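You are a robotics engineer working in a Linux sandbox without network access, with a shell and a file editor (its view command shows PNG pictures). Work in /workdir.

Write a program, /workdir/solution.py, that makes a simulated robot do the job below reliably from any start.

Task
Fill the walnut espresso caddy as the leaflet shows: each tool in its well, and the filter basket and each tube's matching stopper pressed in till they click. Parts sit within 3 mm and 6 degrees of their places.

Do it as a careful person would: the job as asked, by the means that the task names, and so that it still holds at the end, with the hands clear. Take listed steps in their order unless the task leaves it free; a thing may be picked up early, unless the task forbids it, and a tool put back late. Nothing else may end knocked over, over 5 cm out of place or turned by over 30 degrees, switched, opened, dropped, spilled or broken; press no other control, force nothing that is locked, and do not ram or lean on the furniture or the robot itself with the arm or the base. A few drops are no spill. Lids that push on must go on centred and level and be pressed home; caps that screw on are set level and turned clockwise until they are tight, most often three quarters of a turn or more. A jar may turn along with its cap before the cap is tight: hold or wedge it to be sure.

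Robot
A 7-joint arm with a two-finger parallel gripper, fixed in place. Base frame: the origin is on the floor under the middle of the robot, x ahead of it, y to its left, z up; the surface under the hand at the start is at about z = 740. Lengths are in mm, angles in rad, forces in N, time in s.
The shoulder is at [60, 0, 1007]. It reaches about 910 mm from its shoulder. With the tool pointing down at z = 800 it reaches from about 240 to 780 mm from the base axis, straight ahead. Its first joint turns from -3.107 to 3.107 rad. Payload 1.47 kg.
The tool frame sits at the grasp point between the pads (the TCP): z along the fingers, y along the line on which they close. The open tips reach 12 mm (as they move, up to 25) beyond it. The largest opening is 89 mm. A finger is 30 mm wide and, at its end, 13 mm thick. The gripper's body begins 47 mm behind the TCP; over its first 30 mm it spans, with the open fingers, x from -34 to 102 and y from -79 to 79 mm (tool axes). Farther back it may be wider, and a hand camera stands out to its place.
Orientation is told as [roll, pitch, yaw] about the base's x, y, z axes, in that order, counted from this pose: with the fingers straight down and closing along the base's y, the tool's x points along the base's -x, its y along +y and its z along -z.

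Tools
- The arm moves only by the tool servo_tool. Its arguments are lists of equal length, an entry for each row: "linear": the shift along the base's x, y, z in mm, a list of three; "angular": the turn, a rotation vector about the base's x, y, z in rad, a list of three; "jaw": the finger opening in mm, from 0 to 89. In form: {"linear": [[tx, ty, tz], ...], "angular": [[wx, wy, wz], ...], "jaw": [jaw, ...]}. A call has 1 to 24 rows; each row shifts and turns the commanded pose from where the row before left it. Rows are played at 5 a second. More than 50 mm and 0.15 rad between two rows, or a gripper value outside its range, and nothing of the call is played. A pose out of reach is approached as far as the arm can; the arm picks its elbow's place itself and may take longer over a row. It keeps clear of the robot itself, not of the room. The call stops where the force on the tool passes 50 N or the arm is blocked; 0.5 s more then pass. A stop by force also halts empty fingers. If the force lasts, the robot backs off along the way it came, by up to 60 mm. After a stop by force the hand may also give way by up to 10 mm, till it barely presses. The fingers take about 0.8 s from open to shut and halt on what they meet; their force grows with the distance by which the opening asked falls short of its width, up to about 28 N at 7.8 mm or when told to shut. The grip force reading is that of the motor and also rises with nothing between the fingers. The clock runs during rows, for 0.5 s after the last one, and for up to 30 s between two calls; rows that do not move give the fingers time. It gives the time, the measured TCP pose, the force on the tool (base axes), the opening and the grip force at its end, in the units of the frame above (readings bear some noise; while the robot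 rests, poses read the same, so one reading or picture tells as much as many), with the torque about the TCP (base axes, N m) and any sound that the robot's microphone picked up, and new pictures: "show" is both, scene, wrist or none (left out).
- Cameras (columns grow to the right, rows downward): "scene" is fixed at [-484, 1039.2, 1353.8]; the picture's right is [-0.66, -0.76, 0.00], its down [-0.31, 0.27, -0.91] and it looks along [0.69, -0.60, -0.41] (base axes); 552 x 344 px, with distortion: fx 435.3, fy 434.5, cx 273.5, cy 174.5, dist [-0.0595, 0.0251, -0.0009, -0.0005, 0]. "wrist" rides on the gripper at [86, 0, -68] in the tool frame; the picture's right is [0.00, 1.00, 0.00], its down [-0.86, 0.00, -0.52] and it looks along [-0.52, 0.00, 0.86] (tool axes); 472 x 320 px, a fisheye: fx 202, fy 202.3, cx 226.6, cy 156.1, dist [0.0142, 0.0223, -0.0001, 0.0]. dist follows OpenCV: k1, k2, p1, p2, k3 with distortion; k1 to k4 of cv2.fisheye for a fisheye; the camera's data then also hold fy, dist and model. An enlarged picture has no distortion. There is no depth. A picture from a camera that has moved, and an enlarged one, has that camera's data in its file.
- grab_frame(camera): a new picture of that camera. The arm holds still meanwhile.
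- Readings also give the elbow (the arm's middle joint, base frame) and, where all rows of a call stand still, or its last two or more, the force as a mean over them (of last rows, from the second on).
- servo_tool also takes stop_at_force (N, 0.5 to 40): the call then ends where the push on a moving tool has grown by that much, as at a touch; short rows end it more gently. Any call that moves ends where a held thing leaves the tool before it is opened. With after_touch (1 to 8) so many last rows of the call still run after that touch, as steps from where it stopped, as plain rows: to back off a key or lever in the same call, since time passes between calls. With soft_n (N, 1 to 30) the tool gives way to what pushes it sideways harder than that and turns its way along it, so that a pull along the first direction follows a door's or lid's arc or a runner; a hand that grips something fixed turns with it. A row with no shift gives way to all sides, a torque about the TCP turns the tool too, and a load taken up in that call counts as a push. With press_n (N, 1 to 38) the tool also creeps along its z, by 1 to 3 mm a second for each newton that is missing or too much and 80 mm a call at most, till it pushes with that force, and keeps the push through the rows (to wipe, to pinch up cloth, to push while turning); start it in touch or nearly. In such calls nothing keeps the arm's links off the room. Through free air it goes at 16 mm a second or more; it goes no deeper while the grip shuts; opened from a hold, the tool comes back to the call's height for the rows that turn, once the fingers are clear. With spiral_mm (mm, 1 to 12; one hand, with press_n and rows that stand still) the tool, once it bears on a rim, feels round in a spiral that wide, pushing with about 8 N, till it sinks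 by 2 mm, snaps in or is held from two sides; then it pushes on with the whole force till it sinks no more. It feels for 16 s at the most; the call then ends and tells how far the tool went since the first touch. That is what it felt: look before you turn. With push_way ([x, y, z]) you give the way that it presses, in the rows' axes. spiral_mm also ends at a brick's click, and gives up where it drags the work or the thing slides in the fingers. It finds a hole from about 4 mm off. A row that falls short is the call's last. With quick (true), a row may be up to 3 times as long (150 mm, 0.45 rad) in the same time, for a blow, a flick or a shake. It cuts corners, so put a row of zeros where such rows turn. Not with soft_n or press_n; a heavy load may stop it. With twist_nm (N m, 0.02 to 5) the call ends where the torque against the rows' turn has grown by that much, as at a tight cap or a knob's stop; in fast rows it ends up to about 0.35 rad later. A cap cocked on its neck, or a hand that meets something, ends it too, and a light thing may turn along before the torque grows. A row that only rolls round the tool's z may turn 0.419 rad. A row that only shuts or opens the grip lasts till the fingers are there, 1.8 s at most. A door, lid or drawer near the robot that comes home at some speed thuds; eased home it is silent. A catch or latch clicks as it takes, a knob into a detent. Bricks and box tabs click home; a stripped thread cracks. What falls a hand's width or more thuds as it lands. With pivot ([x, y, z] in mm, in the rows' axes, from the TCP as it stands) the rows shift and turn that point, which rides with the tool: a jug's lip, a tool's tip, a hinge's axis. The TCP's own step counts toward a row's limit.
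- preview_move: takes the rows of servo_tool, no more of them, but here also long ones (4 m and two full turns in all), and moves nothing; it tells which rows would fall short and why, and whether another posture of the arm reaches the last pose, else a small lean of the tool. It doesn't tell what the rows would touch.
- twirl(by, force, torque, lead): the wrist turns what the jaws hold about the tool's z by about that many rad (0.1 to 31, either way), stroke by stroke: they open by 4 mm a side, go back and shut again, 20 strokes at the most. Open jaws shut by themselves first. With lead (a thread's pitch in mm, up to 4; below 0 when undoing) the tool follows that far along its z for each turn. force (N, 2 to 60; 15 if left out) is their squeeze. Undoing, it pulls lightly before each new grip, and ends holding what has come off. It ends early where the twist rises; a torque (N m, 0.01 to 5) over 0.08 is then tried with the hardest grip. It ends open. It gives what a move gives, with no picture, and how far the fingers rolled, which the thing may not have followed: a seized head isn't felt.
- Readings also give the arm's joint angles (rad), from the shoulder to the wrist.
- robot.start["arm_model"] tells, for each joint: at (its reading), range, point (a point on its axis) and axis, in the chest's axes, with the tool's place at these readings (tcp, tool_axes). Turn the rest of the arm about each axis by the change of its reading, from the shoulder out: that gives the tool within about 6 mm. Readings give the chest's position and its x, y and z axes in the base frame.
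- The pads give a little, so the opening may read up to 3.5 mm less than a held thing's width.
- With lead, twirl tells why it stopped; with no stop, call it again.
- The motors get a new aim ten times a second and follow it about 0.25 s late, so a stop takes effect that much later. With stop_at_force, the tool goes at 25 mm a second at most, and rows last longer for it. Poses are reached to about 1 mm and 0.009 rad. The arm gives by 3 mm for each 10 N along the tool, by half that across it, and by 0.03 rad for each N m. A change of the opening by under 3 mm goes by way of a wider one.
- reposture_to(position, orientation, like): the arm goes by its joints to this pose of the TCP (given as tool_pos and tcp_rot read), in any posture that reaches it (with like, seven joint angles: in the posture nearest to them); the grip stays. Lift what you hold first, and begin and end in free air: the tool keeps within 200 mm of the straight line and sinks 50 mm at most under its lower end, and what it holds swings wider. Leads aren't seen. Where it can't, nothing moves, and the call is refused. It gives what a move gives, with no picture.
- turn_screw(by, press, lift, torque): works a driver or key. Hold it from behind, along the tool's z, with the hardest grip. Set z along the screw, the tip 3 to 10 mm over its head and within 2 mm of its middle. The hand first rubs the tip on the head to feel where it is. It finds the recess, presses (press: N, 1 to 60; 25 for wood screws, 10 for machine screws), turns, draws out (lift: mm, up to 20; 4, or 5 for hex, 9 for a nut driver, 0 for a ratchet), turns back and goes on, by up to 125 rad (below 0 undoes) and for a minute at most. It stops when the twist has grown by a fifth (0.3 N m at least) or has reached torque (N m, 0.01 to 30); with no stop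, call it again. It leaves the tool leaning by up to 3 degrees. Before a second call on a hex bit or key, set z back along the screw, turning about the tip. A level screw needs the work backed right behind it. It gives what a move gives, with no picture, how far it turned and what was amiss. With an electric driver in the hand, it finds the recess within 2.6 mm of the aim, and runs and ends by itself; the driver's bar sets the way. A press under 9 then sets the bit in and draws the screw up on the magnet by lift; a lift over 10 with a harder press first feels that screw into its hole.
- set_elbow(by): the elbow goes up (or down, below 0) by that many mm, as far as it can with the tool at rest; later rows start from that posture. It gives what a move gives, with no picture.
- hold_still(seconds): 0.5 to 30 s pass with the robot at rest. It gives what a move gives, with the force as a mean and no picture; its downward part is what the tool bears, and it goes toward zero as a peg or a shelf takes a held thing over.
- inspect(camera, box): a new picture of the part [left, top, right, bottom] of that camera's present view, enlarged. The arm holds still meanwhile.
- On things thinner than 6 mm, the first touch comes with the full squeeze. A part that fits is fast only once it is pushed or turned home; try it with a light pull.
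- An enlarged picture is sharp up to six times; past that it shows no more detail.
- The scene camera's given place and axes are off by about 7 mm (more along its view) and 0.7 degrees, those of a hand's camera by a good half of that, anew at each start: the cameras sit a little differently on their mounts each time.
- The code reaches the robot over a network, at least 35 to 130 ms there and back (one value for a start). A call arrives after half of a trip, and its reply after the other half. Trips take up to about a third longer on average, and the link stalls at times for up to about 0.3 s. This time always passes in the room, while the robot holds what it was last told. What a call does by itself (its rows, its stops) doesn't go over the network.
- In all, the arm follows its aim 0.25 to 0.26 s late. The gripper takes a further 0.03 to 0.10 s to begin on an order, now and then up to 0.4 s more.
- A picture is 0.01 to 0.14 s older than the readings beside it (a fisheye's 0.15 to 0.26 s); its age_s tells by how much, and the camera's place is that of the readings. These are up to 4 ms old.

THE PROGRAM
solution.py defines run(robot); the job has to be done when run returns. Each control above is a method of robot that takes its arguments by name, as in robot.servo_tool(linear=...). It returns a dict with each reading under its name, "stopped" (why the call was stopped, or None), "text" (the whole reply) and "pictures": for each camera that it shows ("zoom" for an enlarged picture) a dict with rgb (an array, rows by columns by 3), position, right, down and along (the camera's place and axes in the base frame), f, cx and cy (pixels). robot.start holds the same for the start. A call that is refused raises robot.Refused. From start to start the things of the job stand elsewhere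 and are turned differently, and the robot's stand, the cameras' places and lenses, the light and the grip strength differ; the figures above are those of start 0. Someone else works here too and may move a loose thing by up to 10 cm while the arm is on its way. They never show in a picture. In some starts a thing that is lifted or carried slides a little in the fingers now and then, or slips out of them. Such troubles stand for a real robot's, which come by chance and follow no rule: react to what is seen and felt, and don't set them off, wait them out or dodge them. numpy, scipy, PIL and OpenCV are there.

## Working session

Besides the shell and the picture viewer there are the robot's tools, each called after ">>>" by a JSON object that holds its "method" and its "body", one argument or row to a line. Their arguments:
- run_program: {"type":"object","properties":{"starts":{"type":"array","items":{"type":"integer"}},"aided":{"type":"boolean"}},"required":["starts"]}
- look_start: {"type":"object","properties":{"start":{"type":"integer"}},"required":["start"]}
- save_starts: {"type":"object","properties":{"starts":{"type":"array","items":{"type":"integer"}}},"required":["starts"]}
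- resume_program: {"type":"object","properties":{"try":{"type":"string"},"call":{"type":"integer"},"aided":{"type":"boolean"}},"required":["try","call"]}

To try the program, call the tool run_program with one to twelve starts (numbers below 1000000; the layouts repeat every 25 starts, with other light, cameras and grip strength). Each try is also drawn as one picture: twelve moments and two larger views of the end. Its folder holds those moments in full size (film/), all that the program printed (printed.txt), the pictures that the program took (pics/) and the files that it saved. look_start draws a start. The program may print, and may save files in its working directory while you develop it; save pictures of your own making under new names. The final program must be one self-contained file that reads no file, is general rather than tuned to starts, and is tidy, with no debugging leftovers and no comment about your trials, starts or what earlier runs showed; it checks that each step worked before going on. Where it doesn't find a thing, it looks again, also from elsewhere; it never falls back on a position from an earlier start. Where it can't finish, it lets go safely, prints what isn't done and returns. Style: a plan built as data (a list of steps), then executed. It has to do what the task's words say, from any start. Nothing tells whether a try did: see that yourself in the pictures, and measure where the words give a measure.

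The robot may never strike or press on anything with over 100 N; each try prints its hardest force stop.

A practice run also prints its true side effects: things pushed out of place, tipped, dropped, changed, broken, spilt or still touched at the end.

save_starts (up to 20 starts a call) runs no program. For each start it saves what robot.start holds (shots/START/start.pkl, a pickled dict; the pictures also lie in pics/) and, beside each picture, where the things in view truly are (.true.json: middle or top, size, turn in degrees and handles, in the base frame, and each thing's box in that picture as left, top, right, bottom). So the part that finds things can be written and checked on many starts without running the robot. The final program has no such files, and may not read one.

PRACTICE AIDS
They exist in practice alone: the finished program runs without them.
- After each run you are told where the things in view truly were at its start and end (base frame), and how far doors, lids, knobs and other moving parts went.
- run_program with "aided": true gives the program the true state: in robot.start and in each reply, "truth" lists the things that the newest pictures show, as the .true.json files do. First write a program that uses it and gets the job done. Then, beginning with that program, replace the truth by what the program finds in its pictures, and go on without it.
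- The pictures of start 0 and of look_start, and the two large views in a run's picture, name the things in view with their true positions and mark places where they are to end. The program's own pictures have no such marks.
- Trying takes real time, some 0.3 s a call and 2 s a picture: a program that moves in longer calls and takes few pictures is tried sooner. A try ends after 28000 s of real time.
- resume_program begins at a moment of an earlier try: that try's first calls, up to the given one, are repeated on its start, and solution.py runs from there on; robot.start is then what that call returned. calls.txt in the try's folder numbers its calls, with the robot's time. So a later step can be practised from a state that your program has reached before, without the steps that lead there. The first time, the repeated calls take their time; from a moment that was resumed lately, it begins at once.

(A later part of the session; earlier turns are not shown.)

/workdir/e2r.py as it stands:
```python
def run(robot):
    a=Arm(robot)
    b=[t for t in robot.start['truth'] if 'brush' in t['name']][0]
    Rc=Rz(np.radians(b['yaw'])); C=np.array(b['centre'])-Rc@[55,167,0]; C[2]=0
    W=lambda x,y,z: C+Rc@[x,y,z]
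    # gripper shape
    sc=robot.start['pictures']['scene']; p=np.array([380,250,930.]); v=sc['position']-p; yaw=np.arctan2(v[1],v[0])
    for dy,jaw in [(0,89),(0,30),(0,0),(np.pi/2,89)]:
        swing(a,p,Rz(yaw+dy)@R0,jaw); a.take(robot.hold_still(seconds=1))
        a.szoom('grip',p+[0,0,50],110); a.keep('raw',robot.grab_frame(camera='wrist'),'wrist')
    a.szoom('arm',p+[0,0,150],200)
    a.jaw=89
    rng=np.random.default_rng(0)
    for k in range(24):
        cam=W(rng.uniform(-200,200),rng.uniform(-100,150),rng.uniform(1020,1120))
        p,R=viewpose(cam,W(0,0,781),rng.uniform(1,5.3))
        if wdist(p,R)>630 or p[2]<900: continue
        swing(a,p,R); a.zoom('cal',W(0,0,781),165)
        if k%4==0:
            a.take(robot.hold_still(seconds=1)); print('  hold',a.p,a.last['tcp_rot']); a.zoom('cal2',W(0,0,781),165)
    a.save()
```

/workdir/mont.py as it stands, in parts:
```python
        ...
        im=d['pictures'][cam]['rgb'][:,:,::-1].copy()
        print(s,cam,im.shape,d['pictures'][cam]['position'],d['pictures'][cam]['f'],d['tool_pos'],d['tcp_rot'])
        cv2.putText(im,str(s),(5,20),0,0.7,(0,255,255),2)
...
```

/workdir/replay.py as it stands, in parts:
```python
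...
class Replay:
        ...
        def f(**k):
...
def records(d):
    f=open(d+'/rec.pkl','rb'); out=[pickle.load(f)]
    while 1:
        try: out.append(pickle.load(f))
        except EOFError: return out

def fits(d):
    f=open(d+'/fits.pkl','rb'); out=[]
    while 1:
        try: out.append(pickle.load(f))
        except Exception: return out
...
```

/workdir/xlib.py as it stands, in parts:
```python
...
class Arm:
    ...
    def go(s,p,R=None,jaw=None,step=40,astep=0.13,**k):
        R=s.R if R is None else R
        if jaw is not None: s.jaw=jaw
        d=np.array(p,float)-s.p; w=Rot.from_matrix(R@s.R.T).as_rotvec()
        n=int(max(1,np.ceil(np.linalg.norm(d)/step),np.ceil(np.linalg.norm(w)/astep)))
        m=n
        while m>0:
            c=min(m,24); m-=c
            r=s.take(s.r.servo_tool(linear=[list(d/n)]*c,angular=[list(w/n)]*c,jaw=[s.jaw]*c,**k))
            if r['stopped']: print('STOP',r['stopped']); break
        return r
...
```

View /workdir/v/a.png

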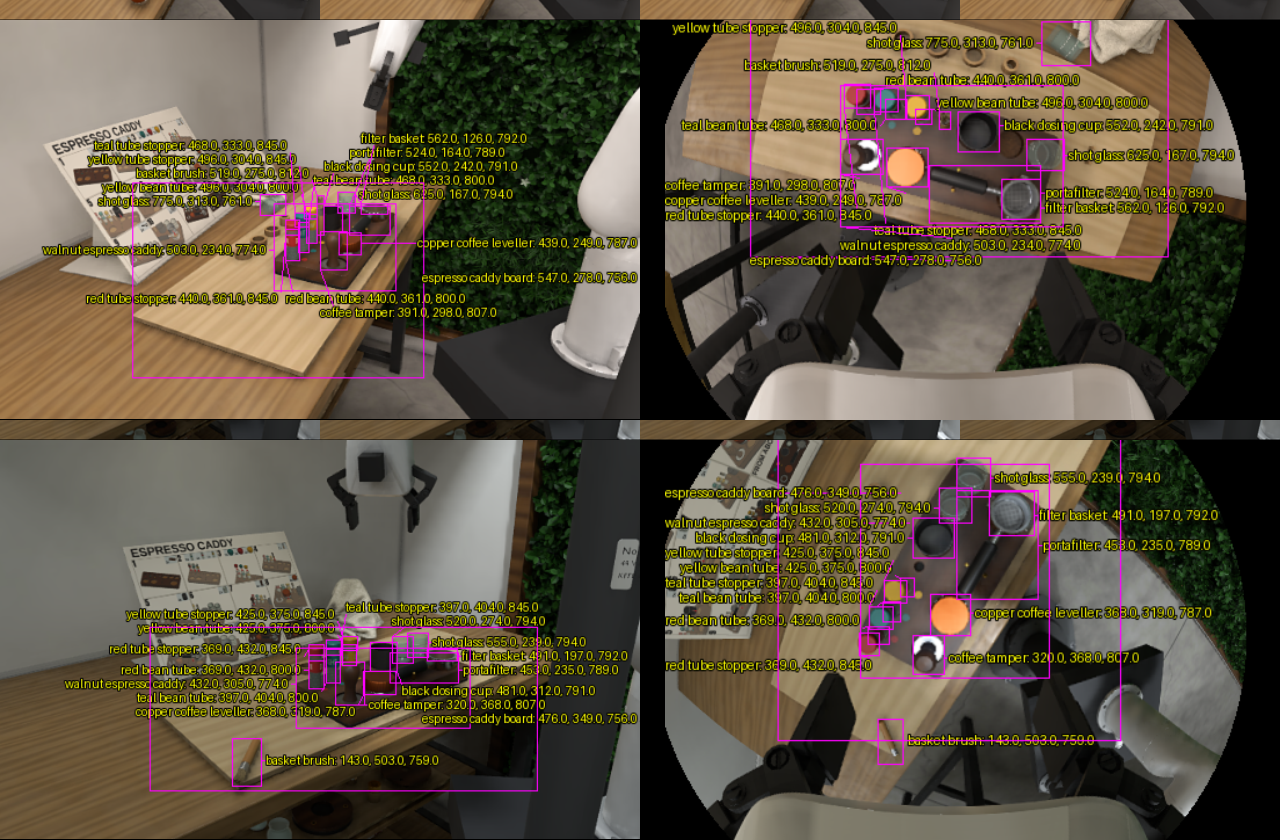

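```bash
cd /workdir && cat > n10.py <<'EOF'
import re,glob,sys,numpy as np
from replay import *
np.set_printoptions(suppress=True,linewidth=200,precision=2)
st={}
for d in sorted(glob.glob(f'runs/{sys.argv[1]}_*')):
    H={f['views'][0][0]:f for f in fits(d) if f['kind']=='held'}; c=np.zeros(3); sp=0
    for l in open(d+'/trace.txt'):
        w=l.split(); v=lambda s:[np.array(x.split(),float) for x in re.findall(r'\[([-\d. e]+)\]',s)]
        if len(w)<4: continue
        if w[3]=='plan': c=np.zeros(3); sp=0; r=0
        if w[3]=='held': c=c+v(l)[0]; r+=v(l)[1][1]; f=H[int(w[0])]
        if w[3]=='SPIRAL': sp=1
        if w[3]=='insert' and abs(c[2])<3.2:
            o=v(l)[0]@f['views'][0][1][:3,:3]; st.setdefault(f['name'].split()[-1],[]).append((*c,r,*o,sp))
for k,v in st.items():
    v=np.array(v); print('%-11s'%k,len(v),'corr',v[:,:4].mean(0),'sd',v[:,:4].std(0),'end',v[:,4:7].mean(0),'sd',v[:,4:7].std(0),'slope x %.2f z %.2f'%(np.polyfit(v[:,0],v[:,4],1)[0],np.polyfit(v[:,2],v[:,6],1)[0]),'SP',[tuple(x[:2].round(1).tolist()) for x in v if x[7]])
EOF
python3 n10.py 014; grep -h "caddy [0-9]" runs/014*/trace.txt | awk '$5==16' | cut -c15-90; grep -h "align" runs/014*/trace.txt | sed 's/.*align//; s/[][]/ /g' | python3 -c "
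import sys,numpy as np; a=np.loadtxt(sys.stdin); print(np.percentile(np.hypot(a[:,0],a[:,1]),[50,75,90,97,100]), a.std(0))"
```

```text
tube        35 corr [ 0.46 -0.24 -0.3   0.15] sd [0.53 0.23 0.89 0.31] end [ 0.14 -0.04 -0.9 ] sd [0.39 0.36 0.34] slope x 0.16 z 0.01 SP []
stopper     36 corr [-0.33 -0.22 -0.02 -1.35] sd [0.17 0.23 0.44 0.55] end [-0.64  0.02  1.61] sd [0.51 0.43 0.54] slope x 0.22 z -0.39 SP [(-0.4, 0.0)]
brush       12 corr [-0.12 -0.2   0.47  0.08] sd [0.38 0.31 1.05 0.32] end [ 0.49 -0.18 -1.36] sd [0.98 0.57 5.33] slope x -1.30 z -3.08 SP [(0.1, -0.2), (-0.7, -0.8), (-1.1, -0.4)]
cup         12 corr [-0.27 -0.36  0.09  0.11] sd [0.37 0.23 0.66 0.19] end [-0.09  0.05 -0.32] sd [0.42 0.3  0.39] slope x 0.37 z 0.31 SP []
glass       21 corr [ 0.79 -0.25 -1.01 -0.18] sd [0.51 0.23 0.7  0.68] end [ 0.68 -0.25 -1.71] sd [0.5  0.58 0.56] slope x 0.35 z 0.17 SP [(1.5, -0.2), (0.3, -0.3), (0.3, -0.1), (0.8, -0.4), (0.4, -0.3), (0.6, -0.4)]
tamper      12 corr [ 0.39 -0.28 -0.55  0.11] sd [0.61 0.2  0.76 0.39] end [-0.09  0.12 -1.06] sd [0.54 0.72 0.73] slope x 0.09 z 0.56 SP [(1.2, -0.3), (0.6, -0.7)]
leveller    12 corr [ 1.41 -0.31 -0.72  0.44] sd [0.24 0.28 1.13 0.44] end [ 0.63 -0.07 -1.72] sd [0.65 0.3  0.44] slope x 1.37 z -0.19 SP [(1.4, -0.6), (1.8, -0.4)]
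portafilter 12 corr [ 0.33 -0.31 -1.36 -0.08] sd [0.36 0.39 1.2  0.5 ] end [ 0.19  0.2  -0.96] sd [0.48 0.57 1.04] slope x 0.69 z 0.80 SP [(-0.5, 0.0), (0.9, -0.2)]
basket      12 corr [-0.09 -0.24  0.01  0.29] sd [0.47 0.25 0.51 0.27] end [0.33 0.23 4.03] sd [0.44 0.38 0.53] slope x 0.39 z 0.60 SP []
    caddy 16 [-0.  -0.  -0.1] yaw 0.00 sup 0.81 z 781.3
    caddy 16 [ 0. -0.  0.] yaw -0.43 sup 0.71 z 780.5
    caddy 16 [ 0.1 -0.   0.1] yaw -0.35 sup 0.75 z 781.7
    caddy 16 [-0.  0. -0.] yaw -0.28 sup 0.82 z 781.7
    caddy 16 [-0.  -0.   0.2] yaw -0.15 sup 0.77 z 781.0
    caddy 16 [0.  0.1 0.2] yaw -0.19 sup 0.70 z 781.2
    caddy 16 [ 0.1 -0.  -0. ] yaw 0.15 sup 0.68 z 780.5
    caddy 16 [-0.   0.  -0.1] yaw -1.08 sup 0.81 z 781.9
    caddy 16 [0.1 0.1 0.1] yaw 0.00 sup 0.72 z 781.0
    caddy 16 [0.1 0.  0. ] yaw 0.31 sup 0.79 z 781.1
    caddy 16 [-0.   0.1 -0. ] yaw 0.51 sup 0.81 z 781.4
    caddy 16 [-0.  0.  0.] yaw -0.04 sup 0.73 z 781.2
[0.36055513 0.62036589 0.89665631 1.16719762 1.64924225] [0.3441369  0.42008197 0.42486454 0.19534546 0.16320853 0.1931878 ]
```

```bash
cd /workdir && grep -h "caddy [0-9]" $(grep -l "yaw -1.08" runs/014*/trace.txt) | head -9 | cut -c1-90; cat > n11.py <<'EOF'
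import re,glob,sys,numpy as np
from replay import *
np.set_printoptions(suppress=True,linewidth=200,precision=1)
k=0
for d in sorted(glob.glob(f'runs/{sys.argv[1]}_*'))[:2]:
    R=records(d); last=0
    for l in open(d+'/trace.txt'):
        w=l.split(); v=lambda s:[np.array(x.split(),float) for x in re.findall(r'\[([-\d. e]+)\]',s)]
        if len(w)<4: continue
        if w[3]=='held': last=int(w[0])
        if w[3]=='align':
            n=int(w[0]); goal=np.array(R[n][2]['tool_pos'])-v(l)[0]; rad=goal[:2]-(60,0); rad/=np.linalg.norm(rad); A=np.array([[*rad,0],[-rad[1],rad[0],0],[0,0,1]])
            s=''
            for i in range(last+1,n+2):
                e=A@(R[i][2]['tool_pos']-goal)
                if R[i][0]=='servo_tool': s+=' >%s'%e[:2]
                elif R[i][0]=='hold_still': s+='=%s'%e[:2]
            k+=1
            if k<22: print(s.replace('[','(').replace(']',')').replace('  ',' '))
EOF
python3 n11.py 014
```

```text
  18   36   72    caddy 4 [ 0.5 -3.8 -0. ] yaw 1.09 sup 0.81 z 782.0
  54   77  120    caddy 16 [-0.   0.  -0.1] yaw -1.08 sup 0.81 z 781.9
  84  160  489    caddy 1 [0.3 0.3 0. ] yaw 0.12 sup 0.78 z 781.9
 104  189  524    caddy 2 [-0.2 -0.2 -0. ] yaw -0.02 sup 0.72 z 781.9
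 127  232  596    caddy 1 [-0.1 -0.2  0. ] yaw -0.19 sup 0.71 z 781.9
 147  260  622    caddy 2 [ 0.2 -0.1 -0. ] yaw 0.10 sup 0.76 z 781.9
 170  302  691    caddy 1 [0.1 0.  0. ] yaw -0.03 sup 0.84 z 781.9
 190  332  725    caddy 2 [-0.3 -0.1 -0. ] yaw 0.03 sup 0.68 z 781.9
 212  375  792    caddy 1 [-0.5 -0.1 -0. ] yaw -0.14 sup 0.80 z 781.9
 >(1.2 0.3)=(1.3 0.5) >(-0.7 -0.3)=(-0.6 -0.4) >(-0.7 -0.3)=(-0.7 -0.3) >(0.3 0.5)=(0.2 0.4) >(0.2 0.2) >(-0.9 -0.1)
 >(-0.4 -0.1)=(-0.1 0.1) >( 0.4 -0.1)
 >(0.2 0.9)=(0.4 0.6) >(0.3 0.7)=(0.3 0.7) >(-0.4 -0.5)=(-0.4 -0.3) >(-0.4 -0.7)=(-0.4 -0.5) >(0.3 0.3) >(-0.1 0.5)
 >(-0.7 -0.4)=(-0.6 -0.4) >(0.2 0.2)=(0.2 0.2) >(0.2 0.1)=(0.2 0.1) >(0.2 0.1)
 >(-0.6 -0. )=(-0.6 0.1) >(-0.3 -0.3)=(-0.3 -0.1) >(-0.4 0.1)=(-0.4 -0. ) >(0.6 0.4)=(0.6 0.3) >(0.6 0.3) >( 0.4 -1. )
 >( 0.2 -0.3)=( 0.2 -0.2) >( 0.2 -0.3)=( 0.2 -0.2) >(-0.9 0.9)=(-0.6 0.7) >(-0.2 -0.5)=(-0.2 -0.5) >(-0.2 0.2) >(-0.3 0.6)
 >(-0.9 -0.7)=(-0.9 -0.6) >(0.1 0.1)=( 0.1 -0.1) >(0.6 0.7)
 >(0.1 0. )=(0.4 0. ) >(0.4 0. )=(0.3 0.1) >(0.4 0. )=(0.3 0.1) >(-0.5 -1. )=(-0.5 -0.9) >( 0.2 -0.1) >(-0.4 0.2)
 >( 0.1 -0.2)=( 0.2 -0.2) >(0.2 0.1)=(0.2 0. ) >( 0.2 -0.5)
 >( 0. -0.2)=( 0.1 -0.2) >( 0. -0.2)=(-0.1 -0.2) >( 0.6 -0.1)
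 >( 0.1 -1.2)=( 0.3 -1.2) >(0.4 0.5)=(0.3 0.4) >(0.3 0.4)=(0.3 0.4) >(-0.8 0.1)=(-1.  0.1) >(0.1 0.6) >(0.3 0.4)
 >(-0.3 -0. )=(-0.1 -0.1) >(-0.2 -0.4)
 >( 0.2 -0.4)=( 0.4 -0.5) >(0.5 0.8)=(0. 0.) >( 0.2 -0.4)
 >( 0.3 -0.9)=( 0.3 -0.8) >(-0.1 0.8)=(-0.1 0.7) >(0.9 0.1)=(0.7 0.1) >( 0.1 -0.8)=( 0.2 -0.9) >(-0.4 0.8) >(-0.5 0.4)
 >( 0.3 -0.5)=( 0.3 -0.3) >( 0.2 -0.4)=( 0.3 -0.3) >(-0.9 0.5)=(-0.6 0.5) >(-0.4 0.5)=(-0.5 0.5) >(-0.1 -0.2) >(0.4 0.2)
 >( 0.4 -0.3)=( 0.5 -0.4) >(-0.3 0.5)=(-0.1 0.4) >(-0.1 -0.5)=(-0.2 -0.5) >(-0.5 -0.4)=(-0.3 -0.4) >(0.5 1.1) >(-0.5 0.5)
 >(-0.1 0.2)=(-0.1 0.2) >(-0.1 -0. )
 >(-0.2 0.2)=(-0.3 0.5) >( 0.3 -0.6)=( 0.3 -0.6) >( 0.2 -0.3)=( 0.2 -0.3) >(-0.4 0.7)=(-0.4 0.5) >( 0.2 -0.4) >( 0.7 -0.6)
 >( 0. -0.1)=(-0.1 -0.1) >( 0.3 -0.7)
 >( 0.1 -0.4)=( 0.2 -0.4) >(-0.1 0.3)=(-0.2 0.2) >( 0.4 -0.3)=( 0.5 -0.4) >(-0.8 0.9)=(-0.5 0.8) >( 0. -0.4) >(-0.2 -0.4)
 >( 0.4 -0.3)=( 0.7 -0.3) >( 0.6 -0.4)=( 0.7 -0.3) >(-0.5 0.4)=(-0.5 0.3) >(-0.2 0.5)=(-0.5 0.4) >( 0.4 -0.5) >(-0.2 -0.1)
```

```bash
cd /workdir && ls && wc -l src/*
```

```text
TR.pkl
build.py
data.py
dev.py
e1.py
e2.py
e2r.py
e3.py
e3r.py
e4r.py
g1.py
g2.pkl
g2.py
g3.py
g4.py
g5.py
k1.py
k2.py
k3.py
k4.py
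m1.py
m2.py
m3.py
m4.py
m5.py
m6.py
m7.py
m8.py
m9.py
mont.py
n1.py
n10.py
n11.py
n2.py
n3.py
n4.py
n5.py
n6.py
n7.py
n8.py
n9.py
ov.py
p1.py
p2.py
par.sh
pics
replay.py
runs
shots
show.py
sol.py
solution.py
src
start0
sub.py
t1.py
t10.py
t11.py
t12.py
t2.py
t3.py
t4.py
t5.py
t6.py
t7.py
t8.py
t9.py
tr.py
tr.txt
tr2.py
v
xlib.py
   87 src/a_base.py
   70 src/b_model.py
  134 src/c_view.py
   62 src/d_caddy.py
  165 src/e_shape.py
  112 src/f_colour.py
  158 src/g_fit.py
  161 src/h_arm.py
   78 src/i_room.py
  170 src/j_parts.py
  435 src/k_job.py
   25 src/l_plan.py
 1657 total
used (aided, batch 014): 200,204,205,210,211,214,215,217,221,222,223,224 -> 10/12 ok; 210 glass slipped, rolled to leaflet (blocked); 224 brush guard stop then lying brush unplannable.
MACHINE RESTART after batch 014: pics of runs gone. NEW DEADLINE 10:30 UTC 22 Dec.
```

```bash
cd /workdir && cat src/a_base.py src/b_model.py src/c_view.py src/e_shape.py
```

```text
"""Fill the walnut espresso caddy as its leaflet shows.

The hand camera is calibrated on the caddy, the parts are found by their colours and outlines, and each step of
PLAN is then carried out: look closely, grip, check the grip, carry, seat by feel, and check the result.
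Lengths are in mm, angles in rad, forces in N. Poses are 4 x 4 matrices in the base frame.
"""
from contextlib import suppress
from dataclasses import dataclass
from itertools import cycle, product

import cv2
import numpy as np
from scipy.spatial.transform import Rotation

# ---------------------------------------------------------------------------------------------------- geometry

UP = np.array([0.0, 0.0, 1.0])


def unit(v):
    v = np.asarray(v, float)
    return v / (np.linalg.norm(v, axis=-1, keepdims=True) + 1e-12)


def pose(position=(0, 0, 0), turn=(0, 0, 0)):
    """A pose from a position and a rotation vector or matrix."""
    turn = np.asarray(turn, float)
    T = np.eye(4)
    T[:3, :3] = turn if turn.ndim == 2 else Rotation.from_rotvec(turn).as_matrix()
    T[:3, 3] = position
    return T


def poses(positions, turns):
    """A stack of poses from positions and a stack of rotation matrices."""
    stack = np.tile(np.eye(4), (len(turns), 1, 1))
    stack[:, :3, :3], stack[:, :3, 3] = turns, positions
    return stack


def inverse(T):
    return np.linalg.inv(T)


def apply(T, points):
    """The points, given in the frame T (or in each of a stack of frames), in the parent frame."""
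    points = np.asarray(points, float)
    if T.ndim == 2:
        return points @ T[:3, :3].T + T[:3, 3]
    return points @ T[:, :3, :3].swapaxes(1, 2) + T[:, None, :3, 3]


def shifted(T, by):
    moved = T.copy()
    moved[..., :3, 3] += by
    return moved


def turned(T, by, about):
    """T turned by a rotation vector about a point."""
    return pose(about, by) @ shifted(T, -np.asarray(about, float))


def lifted(T, height):
    """T, or each of a stack of poses, raised to at least that height."""
    return shifted(T, np.maximum(height - T[..., 2, 3], 0)[..., None] * UP)


def euler(order, angles):
    """Rotation matrices from angles in degrees, about fixed axes."""
    return Rotation.from_euler(order, angles, degrees=True).as_matrix()


def difference(A, B):
    """The shift and the rotation vector that lead from A to B."""
    return B[:3, 3] - A[:3, 3], Rotation.from_matrix(B[:3, :3] @ A[:3, :3].T).as_rotvec()


def angle(a, b):
    return float(np.arccos(np.clip(np.dot(unit(a), unit(b)), -1, 1)))


def ring(radius, height, count):
    t = (np.arange(count) + 0.5) * 2 * np.pi / count
    return np.c_[radius * np.cos(t), radius * np.sin(t), np.full(count, float(height))]


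# ---------------------------------------------------------------------------------------------------- the hand

def mirrored(x, y, z):
    return [(x, y, z), (x, (-y[1], -y[0]), z)]


# Boxes (x range, y range, z range) in the tool frame: knuckles, body, plug, camera with its stalk, wrist.
HAND_BOXES = mirrored((-8, 8), (45, 81), (-92, -42)) + [
    ((-30, 30), (-48, 48), (-80, -47)), ((-38, 38), (-48, 48), (-150, -80)), ((-55, -30), (-18, 18), (-124, -80)),
    ((74, 104), (-16, 16), (-92, -58)), ((35, 80), (-8, 8), (-125, -80)), ((-48, 48), (-48, 48), (-290, -150))]


def fingertip(opening):
    """How far the finger tips reach beyond the TCP."""
    return -30 + np.sqrt(55 ** 2 - (opening / 2 - 9) ** 2)


def finger_boxes(opening):
    half, tip = opening / 2, fingertip(opening)
    return (mirrored((-15.5, 15.5), (half, half + 7), (tip - 38, tip))
            + mirrored((-10, 10), (half + 7, half + 13), (tip - 38, tip - 4))
            + mirrored((-15.5, 15.5), (half + 1, half + 20), (tip - 52, tip - 36))
            + mirrored((-15.5, 15.5), (half + 1, half + 35), (tip - 70, tip - 48)))


def box_corners(box, margin=0.0):
    return np.array(np.meshgrid(*[(low - margin, high + margin) for low, high in box])).reshape(3, -1).T


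# ---------------------------------------------------------------------------------------------------- the caddy

# The caddy's frame lies in the middle of its top face: x along it, y toward the row of tubes.
CADDY_HALF = (162, 76)
BOARD_MIDDLE, BOARD_HALF = (0, 62), (380, 160)
BOARD_TOP, TABLE_TOP, TABLE_FRONT = -29.6, -41.6, -135
WELLS = {"red": (-135, 45, 13.1), "teal": (-95, 45, 13.1), "yellow": (-55, 45, 13.1), "brush": (-17, 40, 7.6),
         "cup": (29, 40, 27.2), "inner glass": (85, 40, 21.7), "outer glass": (134, 40, 21.7),
         "tamper": (-124, -35, 26.2), "leveller": (-56, -35, 29.2), "portafilter": (118, -35, 31.2)}
DOTS = {(-135, 20): (165, 60, 60), (-95, 20): (70, 135, 130), (-55, 20): (215, 170, 70)}
DOT_RADIUS = 6
CADDY_HEIGHT = 782


def caddy_outline():
    """Points and tangents along the edges of the caddy's top face."""
    circles = list(WELLS.values()) + [(x, y, DOT_RADIUS) for x, y in DOTS]
    rims = [ring(r, 0, int(16 + r)) for _, _, r in circles]
    points = [rim + (x, y, 0) for rim, (x, y, _) in zip(rims, circles)]
    tangents = [unit(np.cross(UP, rim)) for rim in rims]
    for side in (-1, 1):
        for along, count in ((0, 40), (1, 20)):
            edge = np.zeros((count, 3))
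            edge[:, along] = np.linspace(-1, 1, count) * (CADDY_HALF[along] - 15)
            edge[:, 1 - along] = side * CADDY_HALF[1 - along]
            points.append(edge)
            tangents.append(np.tile(np.eye(3)[along], (count, 1)))
    return np.vstack(points), np.vstack(tangents)


def caddy_block(caddy):
    return apply(caddy, box_corners([(-half, half) for half in CADDY_HALF] + [(BOARD_TOP, 0)]))


def ground(caddy, points):
    """The height of the caddy, the board or the table under the points."""
    flat = (points[..., :2] - caddy[:2, 3]) @ caddy[:2, :2]
    on_board, on_caddy = (abs(flat - BOARD_MIDDLE) < BOARD_HALF).all(-1), (abs(flat) < CADDY_HALF).all(-1)
    return caddy[2, 3] + np.where(on_caddy, 0, np.where(on_board, BOARD_TOP, TABLE_TOP))


# ---------------------------------------------------------------------------------------------------- pictures

class View:
    """An enlarged, undistorted picture of the hand camera, and the tool's pose and opening when it was taken."""

    def __init__(self, picture, tool, opening, camera):
        self.focal = picture["f"]
        self.centre = np.array([picture["cx"], picture["cy"]]) - 0.5
        self.size = np.array(picture["rgb"].shape[1::-1])
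        self.tool, self.opening, self.camera = tool, opening, camera
        self.smooth = cv2.GaussianBlur(picture["rgb"].astype(np.float32), (0, 0), 0.9)
        self.free = self.free_of_hand()

    @property
    def pose(self):
        return self.tool @ self.camera.mount

    @property
    def eye(self):
        return self.pose[:3, 3]

    @property
    def matrix(self):
        lens = np.array([[self.focal, 0, self.centre[0], 0], [0, self.focal, self.centre[1], 0], [0, 0, 1, 0]])
        return lens @ inverse(self.pose)

    def project(self, points):
        matrix = self.matrix
        x, y, depth = matrix[:, :3] @ points.reshape(-1, 3).T + matrix[:, 3:]
        at = np.where(depth > 1, [x, y] / np.maximum(depth, 1), -1e4)
        return at.T.reshape(*points.shape[:-1], 2)

    def hull_mask(self, solids):
        """The pixels covered by convex solids, each given by its corner points."""
        mask = np.zeros(self.size[::-1], np.uint8)
        for corners in solids:
            depth = (corners - self.eye) @ self.pose[:3, 2] - 15
            ahead, behind = corners[depth > 0], corners[depth <= 0]
            share = depth[depth > 0, None] / (depth[depth > 0, None] - depth[depth <= 0])
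            cut = ahead[:, None] + share[..., None] * (behind - ahead[:, None])
            if len(ahead):
                hull = cv2.convexHull(self.project(np.vstack([ahead, *cut])).astype(np.float32))
                cv2.fillConvexPoly(mask, np.round(hull).astype(np.int32), 1)
        return mask > 0

    def mask(self, corners):
        """Marks the pixels of a convex solid, and a fringe round them, as of no use."""
        self.free &= cv2.dilate(np.uint8(self.hull_mask([corners])), np.ones((9, 9), np.uint8)) == 0

    def free_of_hand(self):
        boxes = finger_boxes(self.opening) + HAND_BOXES[:3]
        return ~self.hull_mask([apply(self.tool, box_corners(box, 1.2)) for box in boxes])

    def sample(self, image, points, outside=0):
        """The image's values where the points (rows by columns by 3) appear."""
        at = self.project(points).astype(np.float32)
        return cv2.remap(image, at[..., 0], at[..., 1], cv2.INTER_LINEAR, borderValue=(outside,) * 4)

    def frames(self, points, margin):
        column, row = np.moveaxis(self.project(points), -1, 0)
        return (np.minimum(column, row) >= margin) & (column < self.size[0] - margin) & (row < self.size[1] - margin)

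    def shows(self, points, margin=3):
        """Which points lie in the picture and clear of the fingers."""
        inside = self.frames(points, margin)
        column, row = np.moveaxis(self.project(points), -1, 0).astype(int) * inside
        return inside & self.free[row, column]

    def edge_profiles(self, points, tangents, reach):
        """Looks across outline points for edges: the normals, the offsets tried and the edge strength at each."""
        rays = points - self.eye
        pixel = np.median(np.linalg.norm(rays, axis=1)) / self.focal
        step = max(0.5 * pixel, reach / 20)
        count = int(np.ceil(reach / step)) + 3
        offsets = np.arange(-count, count + 1) * step
        normals = unit(np.cross(rays, tangents))
        across = points[:, None] + normals[:, None] * offsets[:, None]
        colour = sum(self.sample(self.smooth, across + k * step * tangents[:, None]) for k in (-4, -2, 0, 2, 4)) / 5
        change = colour[:, 4:] - colour[:, :-4]
        mean = (colour[:, 4:] + colour[:, :-4]) / 2 + 12
        shade = (change * unit(mean)).sum(-1)
        hue = np.maximum((change ** 2).sum(-1) - shade ** 2, 0)
        strength = np.sqrt(shade ** 2 + 9 * hue) / np.linalg.norm(mean, axis=-1)
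        return normals, offsets[2:-2], strength * self.shows(across[:, 2:-2], 6), pixel


def edge_peaks(offsets, strength, count=4):
    """The offsets and weights of the strongest edges in each profile."""
    left, middle, right = strength[:, :-2], strength[:, 1:-1], strength[:, 2:]
    peaks = np.where((middle > left) & (middle >= right) & (left > 0) & (right > 0), middle, 0)
    exact = offsets[1:-1] + (offsets[1] - offsets[0]) * (right - left) / (2 * np.maximum(2 * middle - left - right, 1e-9))
    best = np.argsort(-peaks, axis=1)[:, :count]
    peaks = np.take_along_axis(peaks, best, 1)
    weight = peaks ** 2 / (peaks ** 2 + 0.06 ** 2) * np.sqrt(peaks / (peaks[:, :1] + 1e-9))
    return np.where(peaks > 0, np.take_along_axis(exact, best, 1), 0), weight


def solve_edges(jacobian, offsets, weights, scale, blur, stiffness, strayed=0.0):
    """The step that brings most outline points onto an edge, and the share of each point that it explains.

    Springs of the given stiffness pull back toward the start, from which the pose has already strayed by so much.
    """
    step = np.zeros(jacobian.shape[1])
    for spread in blur * np.array([2, 2, 1.5, 1.5, 1, 1, 1, 1]):
        sigma = np.maximum(spread, 0.6 * scale)[:, None]
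        match = weights * np.exp(-0.5 * ((offsets - (jacobian @ step)[:, None]) / sigma) ** 2)
        share = match / (match.sum(1, keepdims=True) + 0.25) / sigma ** 2
        normal = jacobian.T @ (jacobian * share.sum(1)[:, None]) + np.diag(stiffness)
        step = np.linalg.solve(normal, jacobian.T @ (share * offsets).sum(1) - stiffness * strayed)
    return step, match.max(1)


class Camera:
    """The hand camera: its lens, and its mount, which is refined by calibration."""

    def __init__(self, picture):
        self.lens = picture
        lean = np.arctan2(0.52, 0.854)
        axes = [[0, 1, 0], [-np.cos(lean), 0, -np.sin(lean)], [-np.sin(lean), 0, np.cos(lean)]]
        self.mount = pose((86, 0, -68), np.transpose(axes))
        self.white = np.ones(3, np.float32)

    def box(self, tool, target, radius):
        """The box of the fisheye picture that holds a ball about the target."""
        local = apply(inverse(tool @ self.mount), target)
        off_axis = np.arctan2(np.hypot(*local[:2]), local[2])
        bent = off_axis * (1 + sum(k * off_axis ** (2 * i + 2) for i, k in enumerate(self.lens["dist"][:4])))
        middle = unit(local[:2]) * bent * self.lens["f"] + (self.lens["cx"], self.lens["cy"])
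        half = max(np.arctan2(radius, np.linalg.norm(local)) * self.lens["f"], 36)
        size = np.array(self.lens["rgb"].shape[1::-1])
        middle = np.clip(middle, 20, size - 20)
        return [int(v) for v in np.r_[np.maximum(middle - half, 0), np.minimum(middle + half, size)]]


# ---------------------------------------------------------------------------------------------------- the parts

class Body:
    """A solid of revolution about the z of its frame. The profile lists (radius, height, material up to the next)."""

    def __init__(self, profile, marks=(), frame=np.eye(4)):
        self.frame = frame
        self.corners = np.array([(0, profile[0][1])] + [p[:2] for p in profile[1:]], float)
        self.materials = [p[2] for p in profile[:-1]]
        self.steps = np.diff(self.corners, axis=0)
        bends = [angle(a, b) > 0.5 for a, b in zip(self.steps, self.steps[1:])]
        self.circles = list(marks) + [tuple(corner) for corner, bend, below, above in zip(
            self.corners[1:], bends, self.materials, self.materials[1:]) if bend or below != above]

    def stations(self, pitch):
        """Evenly spaced places on the profile: radius, height, direction, length and material."""
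        for corner, step, material in zip(self.corners, self.steps, self.materials):
            count = int(np.ceil(np.linalg.norm(step) / pitch))
            for k in range(count):
                yield *(corner + step * (k + 0.5) / count), unit(step), np.linalg.norm(step) / count, material

    def skin(self, pitch):
        """Points on the surface, their normals scaled by the area that each stands for, and their materials."""
        points, normals, materials = [], [], []
        for radius, height, (outward, upward), length, material in self.stations(pitch):
            count = max(int(2 * np.pi * radius / pitch), 3)
            points.append(ring(radius, height, count))
            normals.append(ring(upward, -outward, count) * length * 2 * np.pi * radius / count)
            materials += [material] * count
        return apply(self.frame, np.vstack(points)), np.vstack(normals) @ self.frame[:3, :3].T, materials

    def outline(self, eye, pitch):
        """Points and tangents of the circles, and of the limbs that are seen from the eye."""
        eye = apply(inverse(self.frame), eye)
        points = [ring(radius, height, int(2 * np.pi * radius / pitch)) for radius, height in self.circles]
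        tangents = [unit(np.cross(UP, circle)) for circle in points]
        for radius, height, (outward, upward), _, _ in self.stations(pitch):
            grazing = (radius * upward + outward * (eye[2] - height)) / (upward * np.hypot(*eye[:2]) + 1e-9)
            if abs(grazing) < 0.9:
                around = np.arctan2(eye[1], eye[0]) + np.arccos(grazing) * np.array([-1, 1])
                radial = np.c_[np.cos(around), np.sin(around), [0, 0]]
                points.append(radial * radius + UP * height)
                tangents.append(radial * outward + UP * upward)
        return apply(self.frame, np.vstack(points)), np.vstack(tangents) @ self.frame[:3, :3].T

    def slabs(self):
        """The solid cut into short lengths, each given by the points of its two end circles."""
        radii, heights = self.corners[1:-1].T
        cuts = np.linspace(heights[0], heights[-1], 2 + int(np.ptp(heights) / 12))
        for low, high in zip(cuts, cuts[1:]):
            radius = np.interp(np.linspace(low, high, 12), heights, radii).max()
            yield apply(self.frame, np.vstack([ring(radius, low, 20), ring(radius, high, 20)]))

    def holds(self, points, margin):
        """Which points lie deeper in the solid than the margin."""
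        local = (points - self.frame[:3, 3]) @ self.frame[:3, :3]
        radii, heights = self.corners[1:-1].T
        inside = (local[..., 2] > heights[0] + margin) & (local[..., 2] < heights[-1] - margin)
        return inside & (np.hypot(local[..., 0], local[..., 1]) < np.interp(local[..., 2], heights, radii) - margin)


class Shape:
    """A part's form and the materials that give it away. Its frame lies in the middle of its foot, with z upward."""

    def __init__(self, telltale, *bodies):
        self.telltale, self.bodies, self.round = telltale.split(), bodies, len(bodies) == 1
        self.radius, self.height = bodies[0].corners.max(0)
        skins = [body.skin(np.clip(self.radius / 3.5, 4, 7)) for body in bodies]
        self.points, self.normals, self.materials = map(np.concatenate, zip(*skins))
        self.hull = np.vstack([apply(body.frame, ring(*corner, 16)) for body in bodies for corner in body.corners[1:-1]])
        self.slabs = [slab for body in bodies for slab in body.slabs()]
        self.middle = (self.hull.min(0) + self.hull.max(0)) / 2
        self.reach = np.linalg.norm(self.hull - self.middle, axis=1).max()
        patch = self.points[np.isin(self.materials, self.telltale)]
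        self.patch, self.patch_radius = patch.mean(0), np.sort(np.ptp(patch, axis=0))[1] / 2

    def contains(self, T, point):
        return any(body.holds(apply(inverse(T), point), -2) for body in self.bodies)

    def hides(self, T, eye, points, margin=0.25):
        """Which points the part, at the pose T, hides from the eye."""
        eye, points = apply(inverse(T), eye), apply(inverse(T), points)
        rays = unit(eye - points)
        start = np.maximum(((self.middle - points) * rays).sum(1) - self.reach, 0)
        path = points[:, None] + rays[:, None] * (start[:, None] + np.arange(1, 2 * self.reach, 1.5))[..., None]
        return np.any([body.holds(path, margin).any(1) for body in self.bodies], axis=0)

    def outline(self, T, eye, pitch=2.5):
        """Points and tangents of the edges that the part, at the pose T, shows to the eye."""
        outlines = [body.outline(apply(inverse(T), eye), pitch) for body in self.bodies]
        points, tangents = map(np.vstack, zip(*outlines))
        points, tangents = apply(T, points), tangents @ T[:3, :3].T
        seen = ~self.hides(T, eye, points)
        return points[seen], tangents[seen]


def tube(colour):
    return Shape(colour, Body([(0, 0, "beans"), (12, 0, "beans"), (12.5, 1.2, "beans"), (12.5, 52, colour),
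                               (12.5, 74, "glass"), (12.5, 85, "glass"), (0, 85)], marks=[(10.8, 85)]))


def stopper(colour):
    corners = (0, 0), (8.8, 0), (10.6, 1.5), (10.6, 9), (13.5, 9), (13.5, 19.6), (12, 21), (0, 21)
    return Shape(colour, Body([(*corner, colour) for corner in corners]))


COLOURS = ("red", "teal", "yellow")
SHAPES = {
    **{f"{colour} tube": tube(colour) for colour in COLOURS},
    **{f"{colour} stopper": stopper(colour) for colour in COLOURS},
    "brush": Shape("beech", Body([
        (0, 0, "beech"), (6.5, 0, "beech"), (7, 2, "beech"), (7, 70, "chrome"), (6.2, 72, "chrome"),
        (6.2, 85, "bristles"), (6.6, 107, "bristles"), (0, 107)])),
    "cup": Shape("black hollow", Body([
        (0, 0, "black"), (26, 0, "black"), (26.5, 1.2, "black"), (26.5, 58, "hollow"), (0, 58)], marks=[(25.2, 58)])),
    "glass": Shape("glass", Body([
        (0, 0, "glass"), (20.5, 0, "glass"), (21, 1.2, "glass"), (21, 56, "glass"), (0, 56)],
        marks=[(21.1, 26), (21.1, 42)])),
    "tamper": Shape("walnut", Body([
        (0, 0, "chrome"), (24.8, 0, "chrome"), (25.5, 1.5, "chrome"), (25.5, 7.5, "steel"), (12.8, 9, "walnut"),
        (9.7, 20, "walnut"), (9.7, 35, "walnut"), (15.8, 53, "walnut"), (16.8, 60, "walnut"), (16.4, 64, "walnut"),
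        (15.2, 67.5, "walnut"), (13.3, 70.5, "walnut"), (10.8, 73, "walnut"), (0, 73)], marks=[(24, 9)])),
    "leveller": Shape("copper", Body([
        (0, 0, "chrome"), (27.5, 0, "chrome"), (28.5, 2.5, "chrome"), (28.5, 14, "copper"), (28.2, 31, "copper"),
        (27.1, 34, "copper"), (0, 34)])),
    "basket": Shape("steel", Body([
        (0, 0, "chrome"), (25, 0, "chrome"), (26.5, 2, "chrome"), (26.5, 25, "chrome"), (29.5, 25, "chrome"),
        (29.5, 26, "steel"), (0, 26)], marks=[(25.8, 26)])),
    "portafilter": Shape(
        "black",
        Body([(0, 0, "chrome"), (29, 0, "chrome"), (30.5, 2, "chrome"), (30.5, 32, "chrome"), (0, 32)], marks=[(27.2, 32)]),
        Body([(0, 30, "chrome"), (5, 30, "chrome"), (5, 52, "black"), (7.6, 52, "black"), (11.3, 55, "black"),
              (11.3, 135.5, "black"), (10, 137, "black"), (0, 137)], frame=pose((0, 0, 23), (0, -np.pi / 2, 0)))),
}
CLOTH = Shape("paper", Body([(0, 0, "paper"), (85, 0, "paper"), (60, 60, "paper"), (25, 130, "paper"), (0, 130)]))


class Sheet:
    """The leaflet's face. Its frame lies in the middle of its lower edge, with y toward its back."""
    half_width, length, lean = 210, 297, 0.47
    slope = np.array([0, np.sin(lean), np.cos(lean)])
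    middle, reach = np.zeros(3), 210

    def __init__(self):
        edge, _ = self.outline(np.eye(4), None)
        inward = np.where(edge[:, 2:] > 0, np.outer(-np.sign(edge[:, 0]), (1, 0, 0)), self.slope)
        self.points = np.vstack([edge + 6 * inward, edge - 8 * inward])
        self.normals = np.tile(np.cross((1, 0, 0), self.slope), (len(self.points), 1))
        self.materials = np.repeat(["paper", "table"], len(edge))
        self.hull = self.at(*np.array([(-1, 1, -1, 1), (0, 0, 1, 1)]) * [[self.half_width], [self.length]])
        self.slabs = [self.slope * up + box_corners([(-213, 213), (-2, 60), (0, 6)]) for up in range(0, self.length, 6)]

    def at(self, across, up):
        return np.outer(across, (1, 0, 0)) + np.outer(up, self.slope)

    def outline(self, T, _eye):
        across, up = np.arange(-200, 201, 8), np.arange(5, 150, 8)
        points = np.vstack([self.at(across, 0 * across)] + [self.at(0 * up + side * self.half_width, up) for side in (-1, 1)])
        tangents = np.array([(1, 0, 0)] * len(across) + [self.slope] * 2 * len(up))
        return apply(T, points), tangents @ T[:3, :3].T


LEAFLET = Sheet()
```

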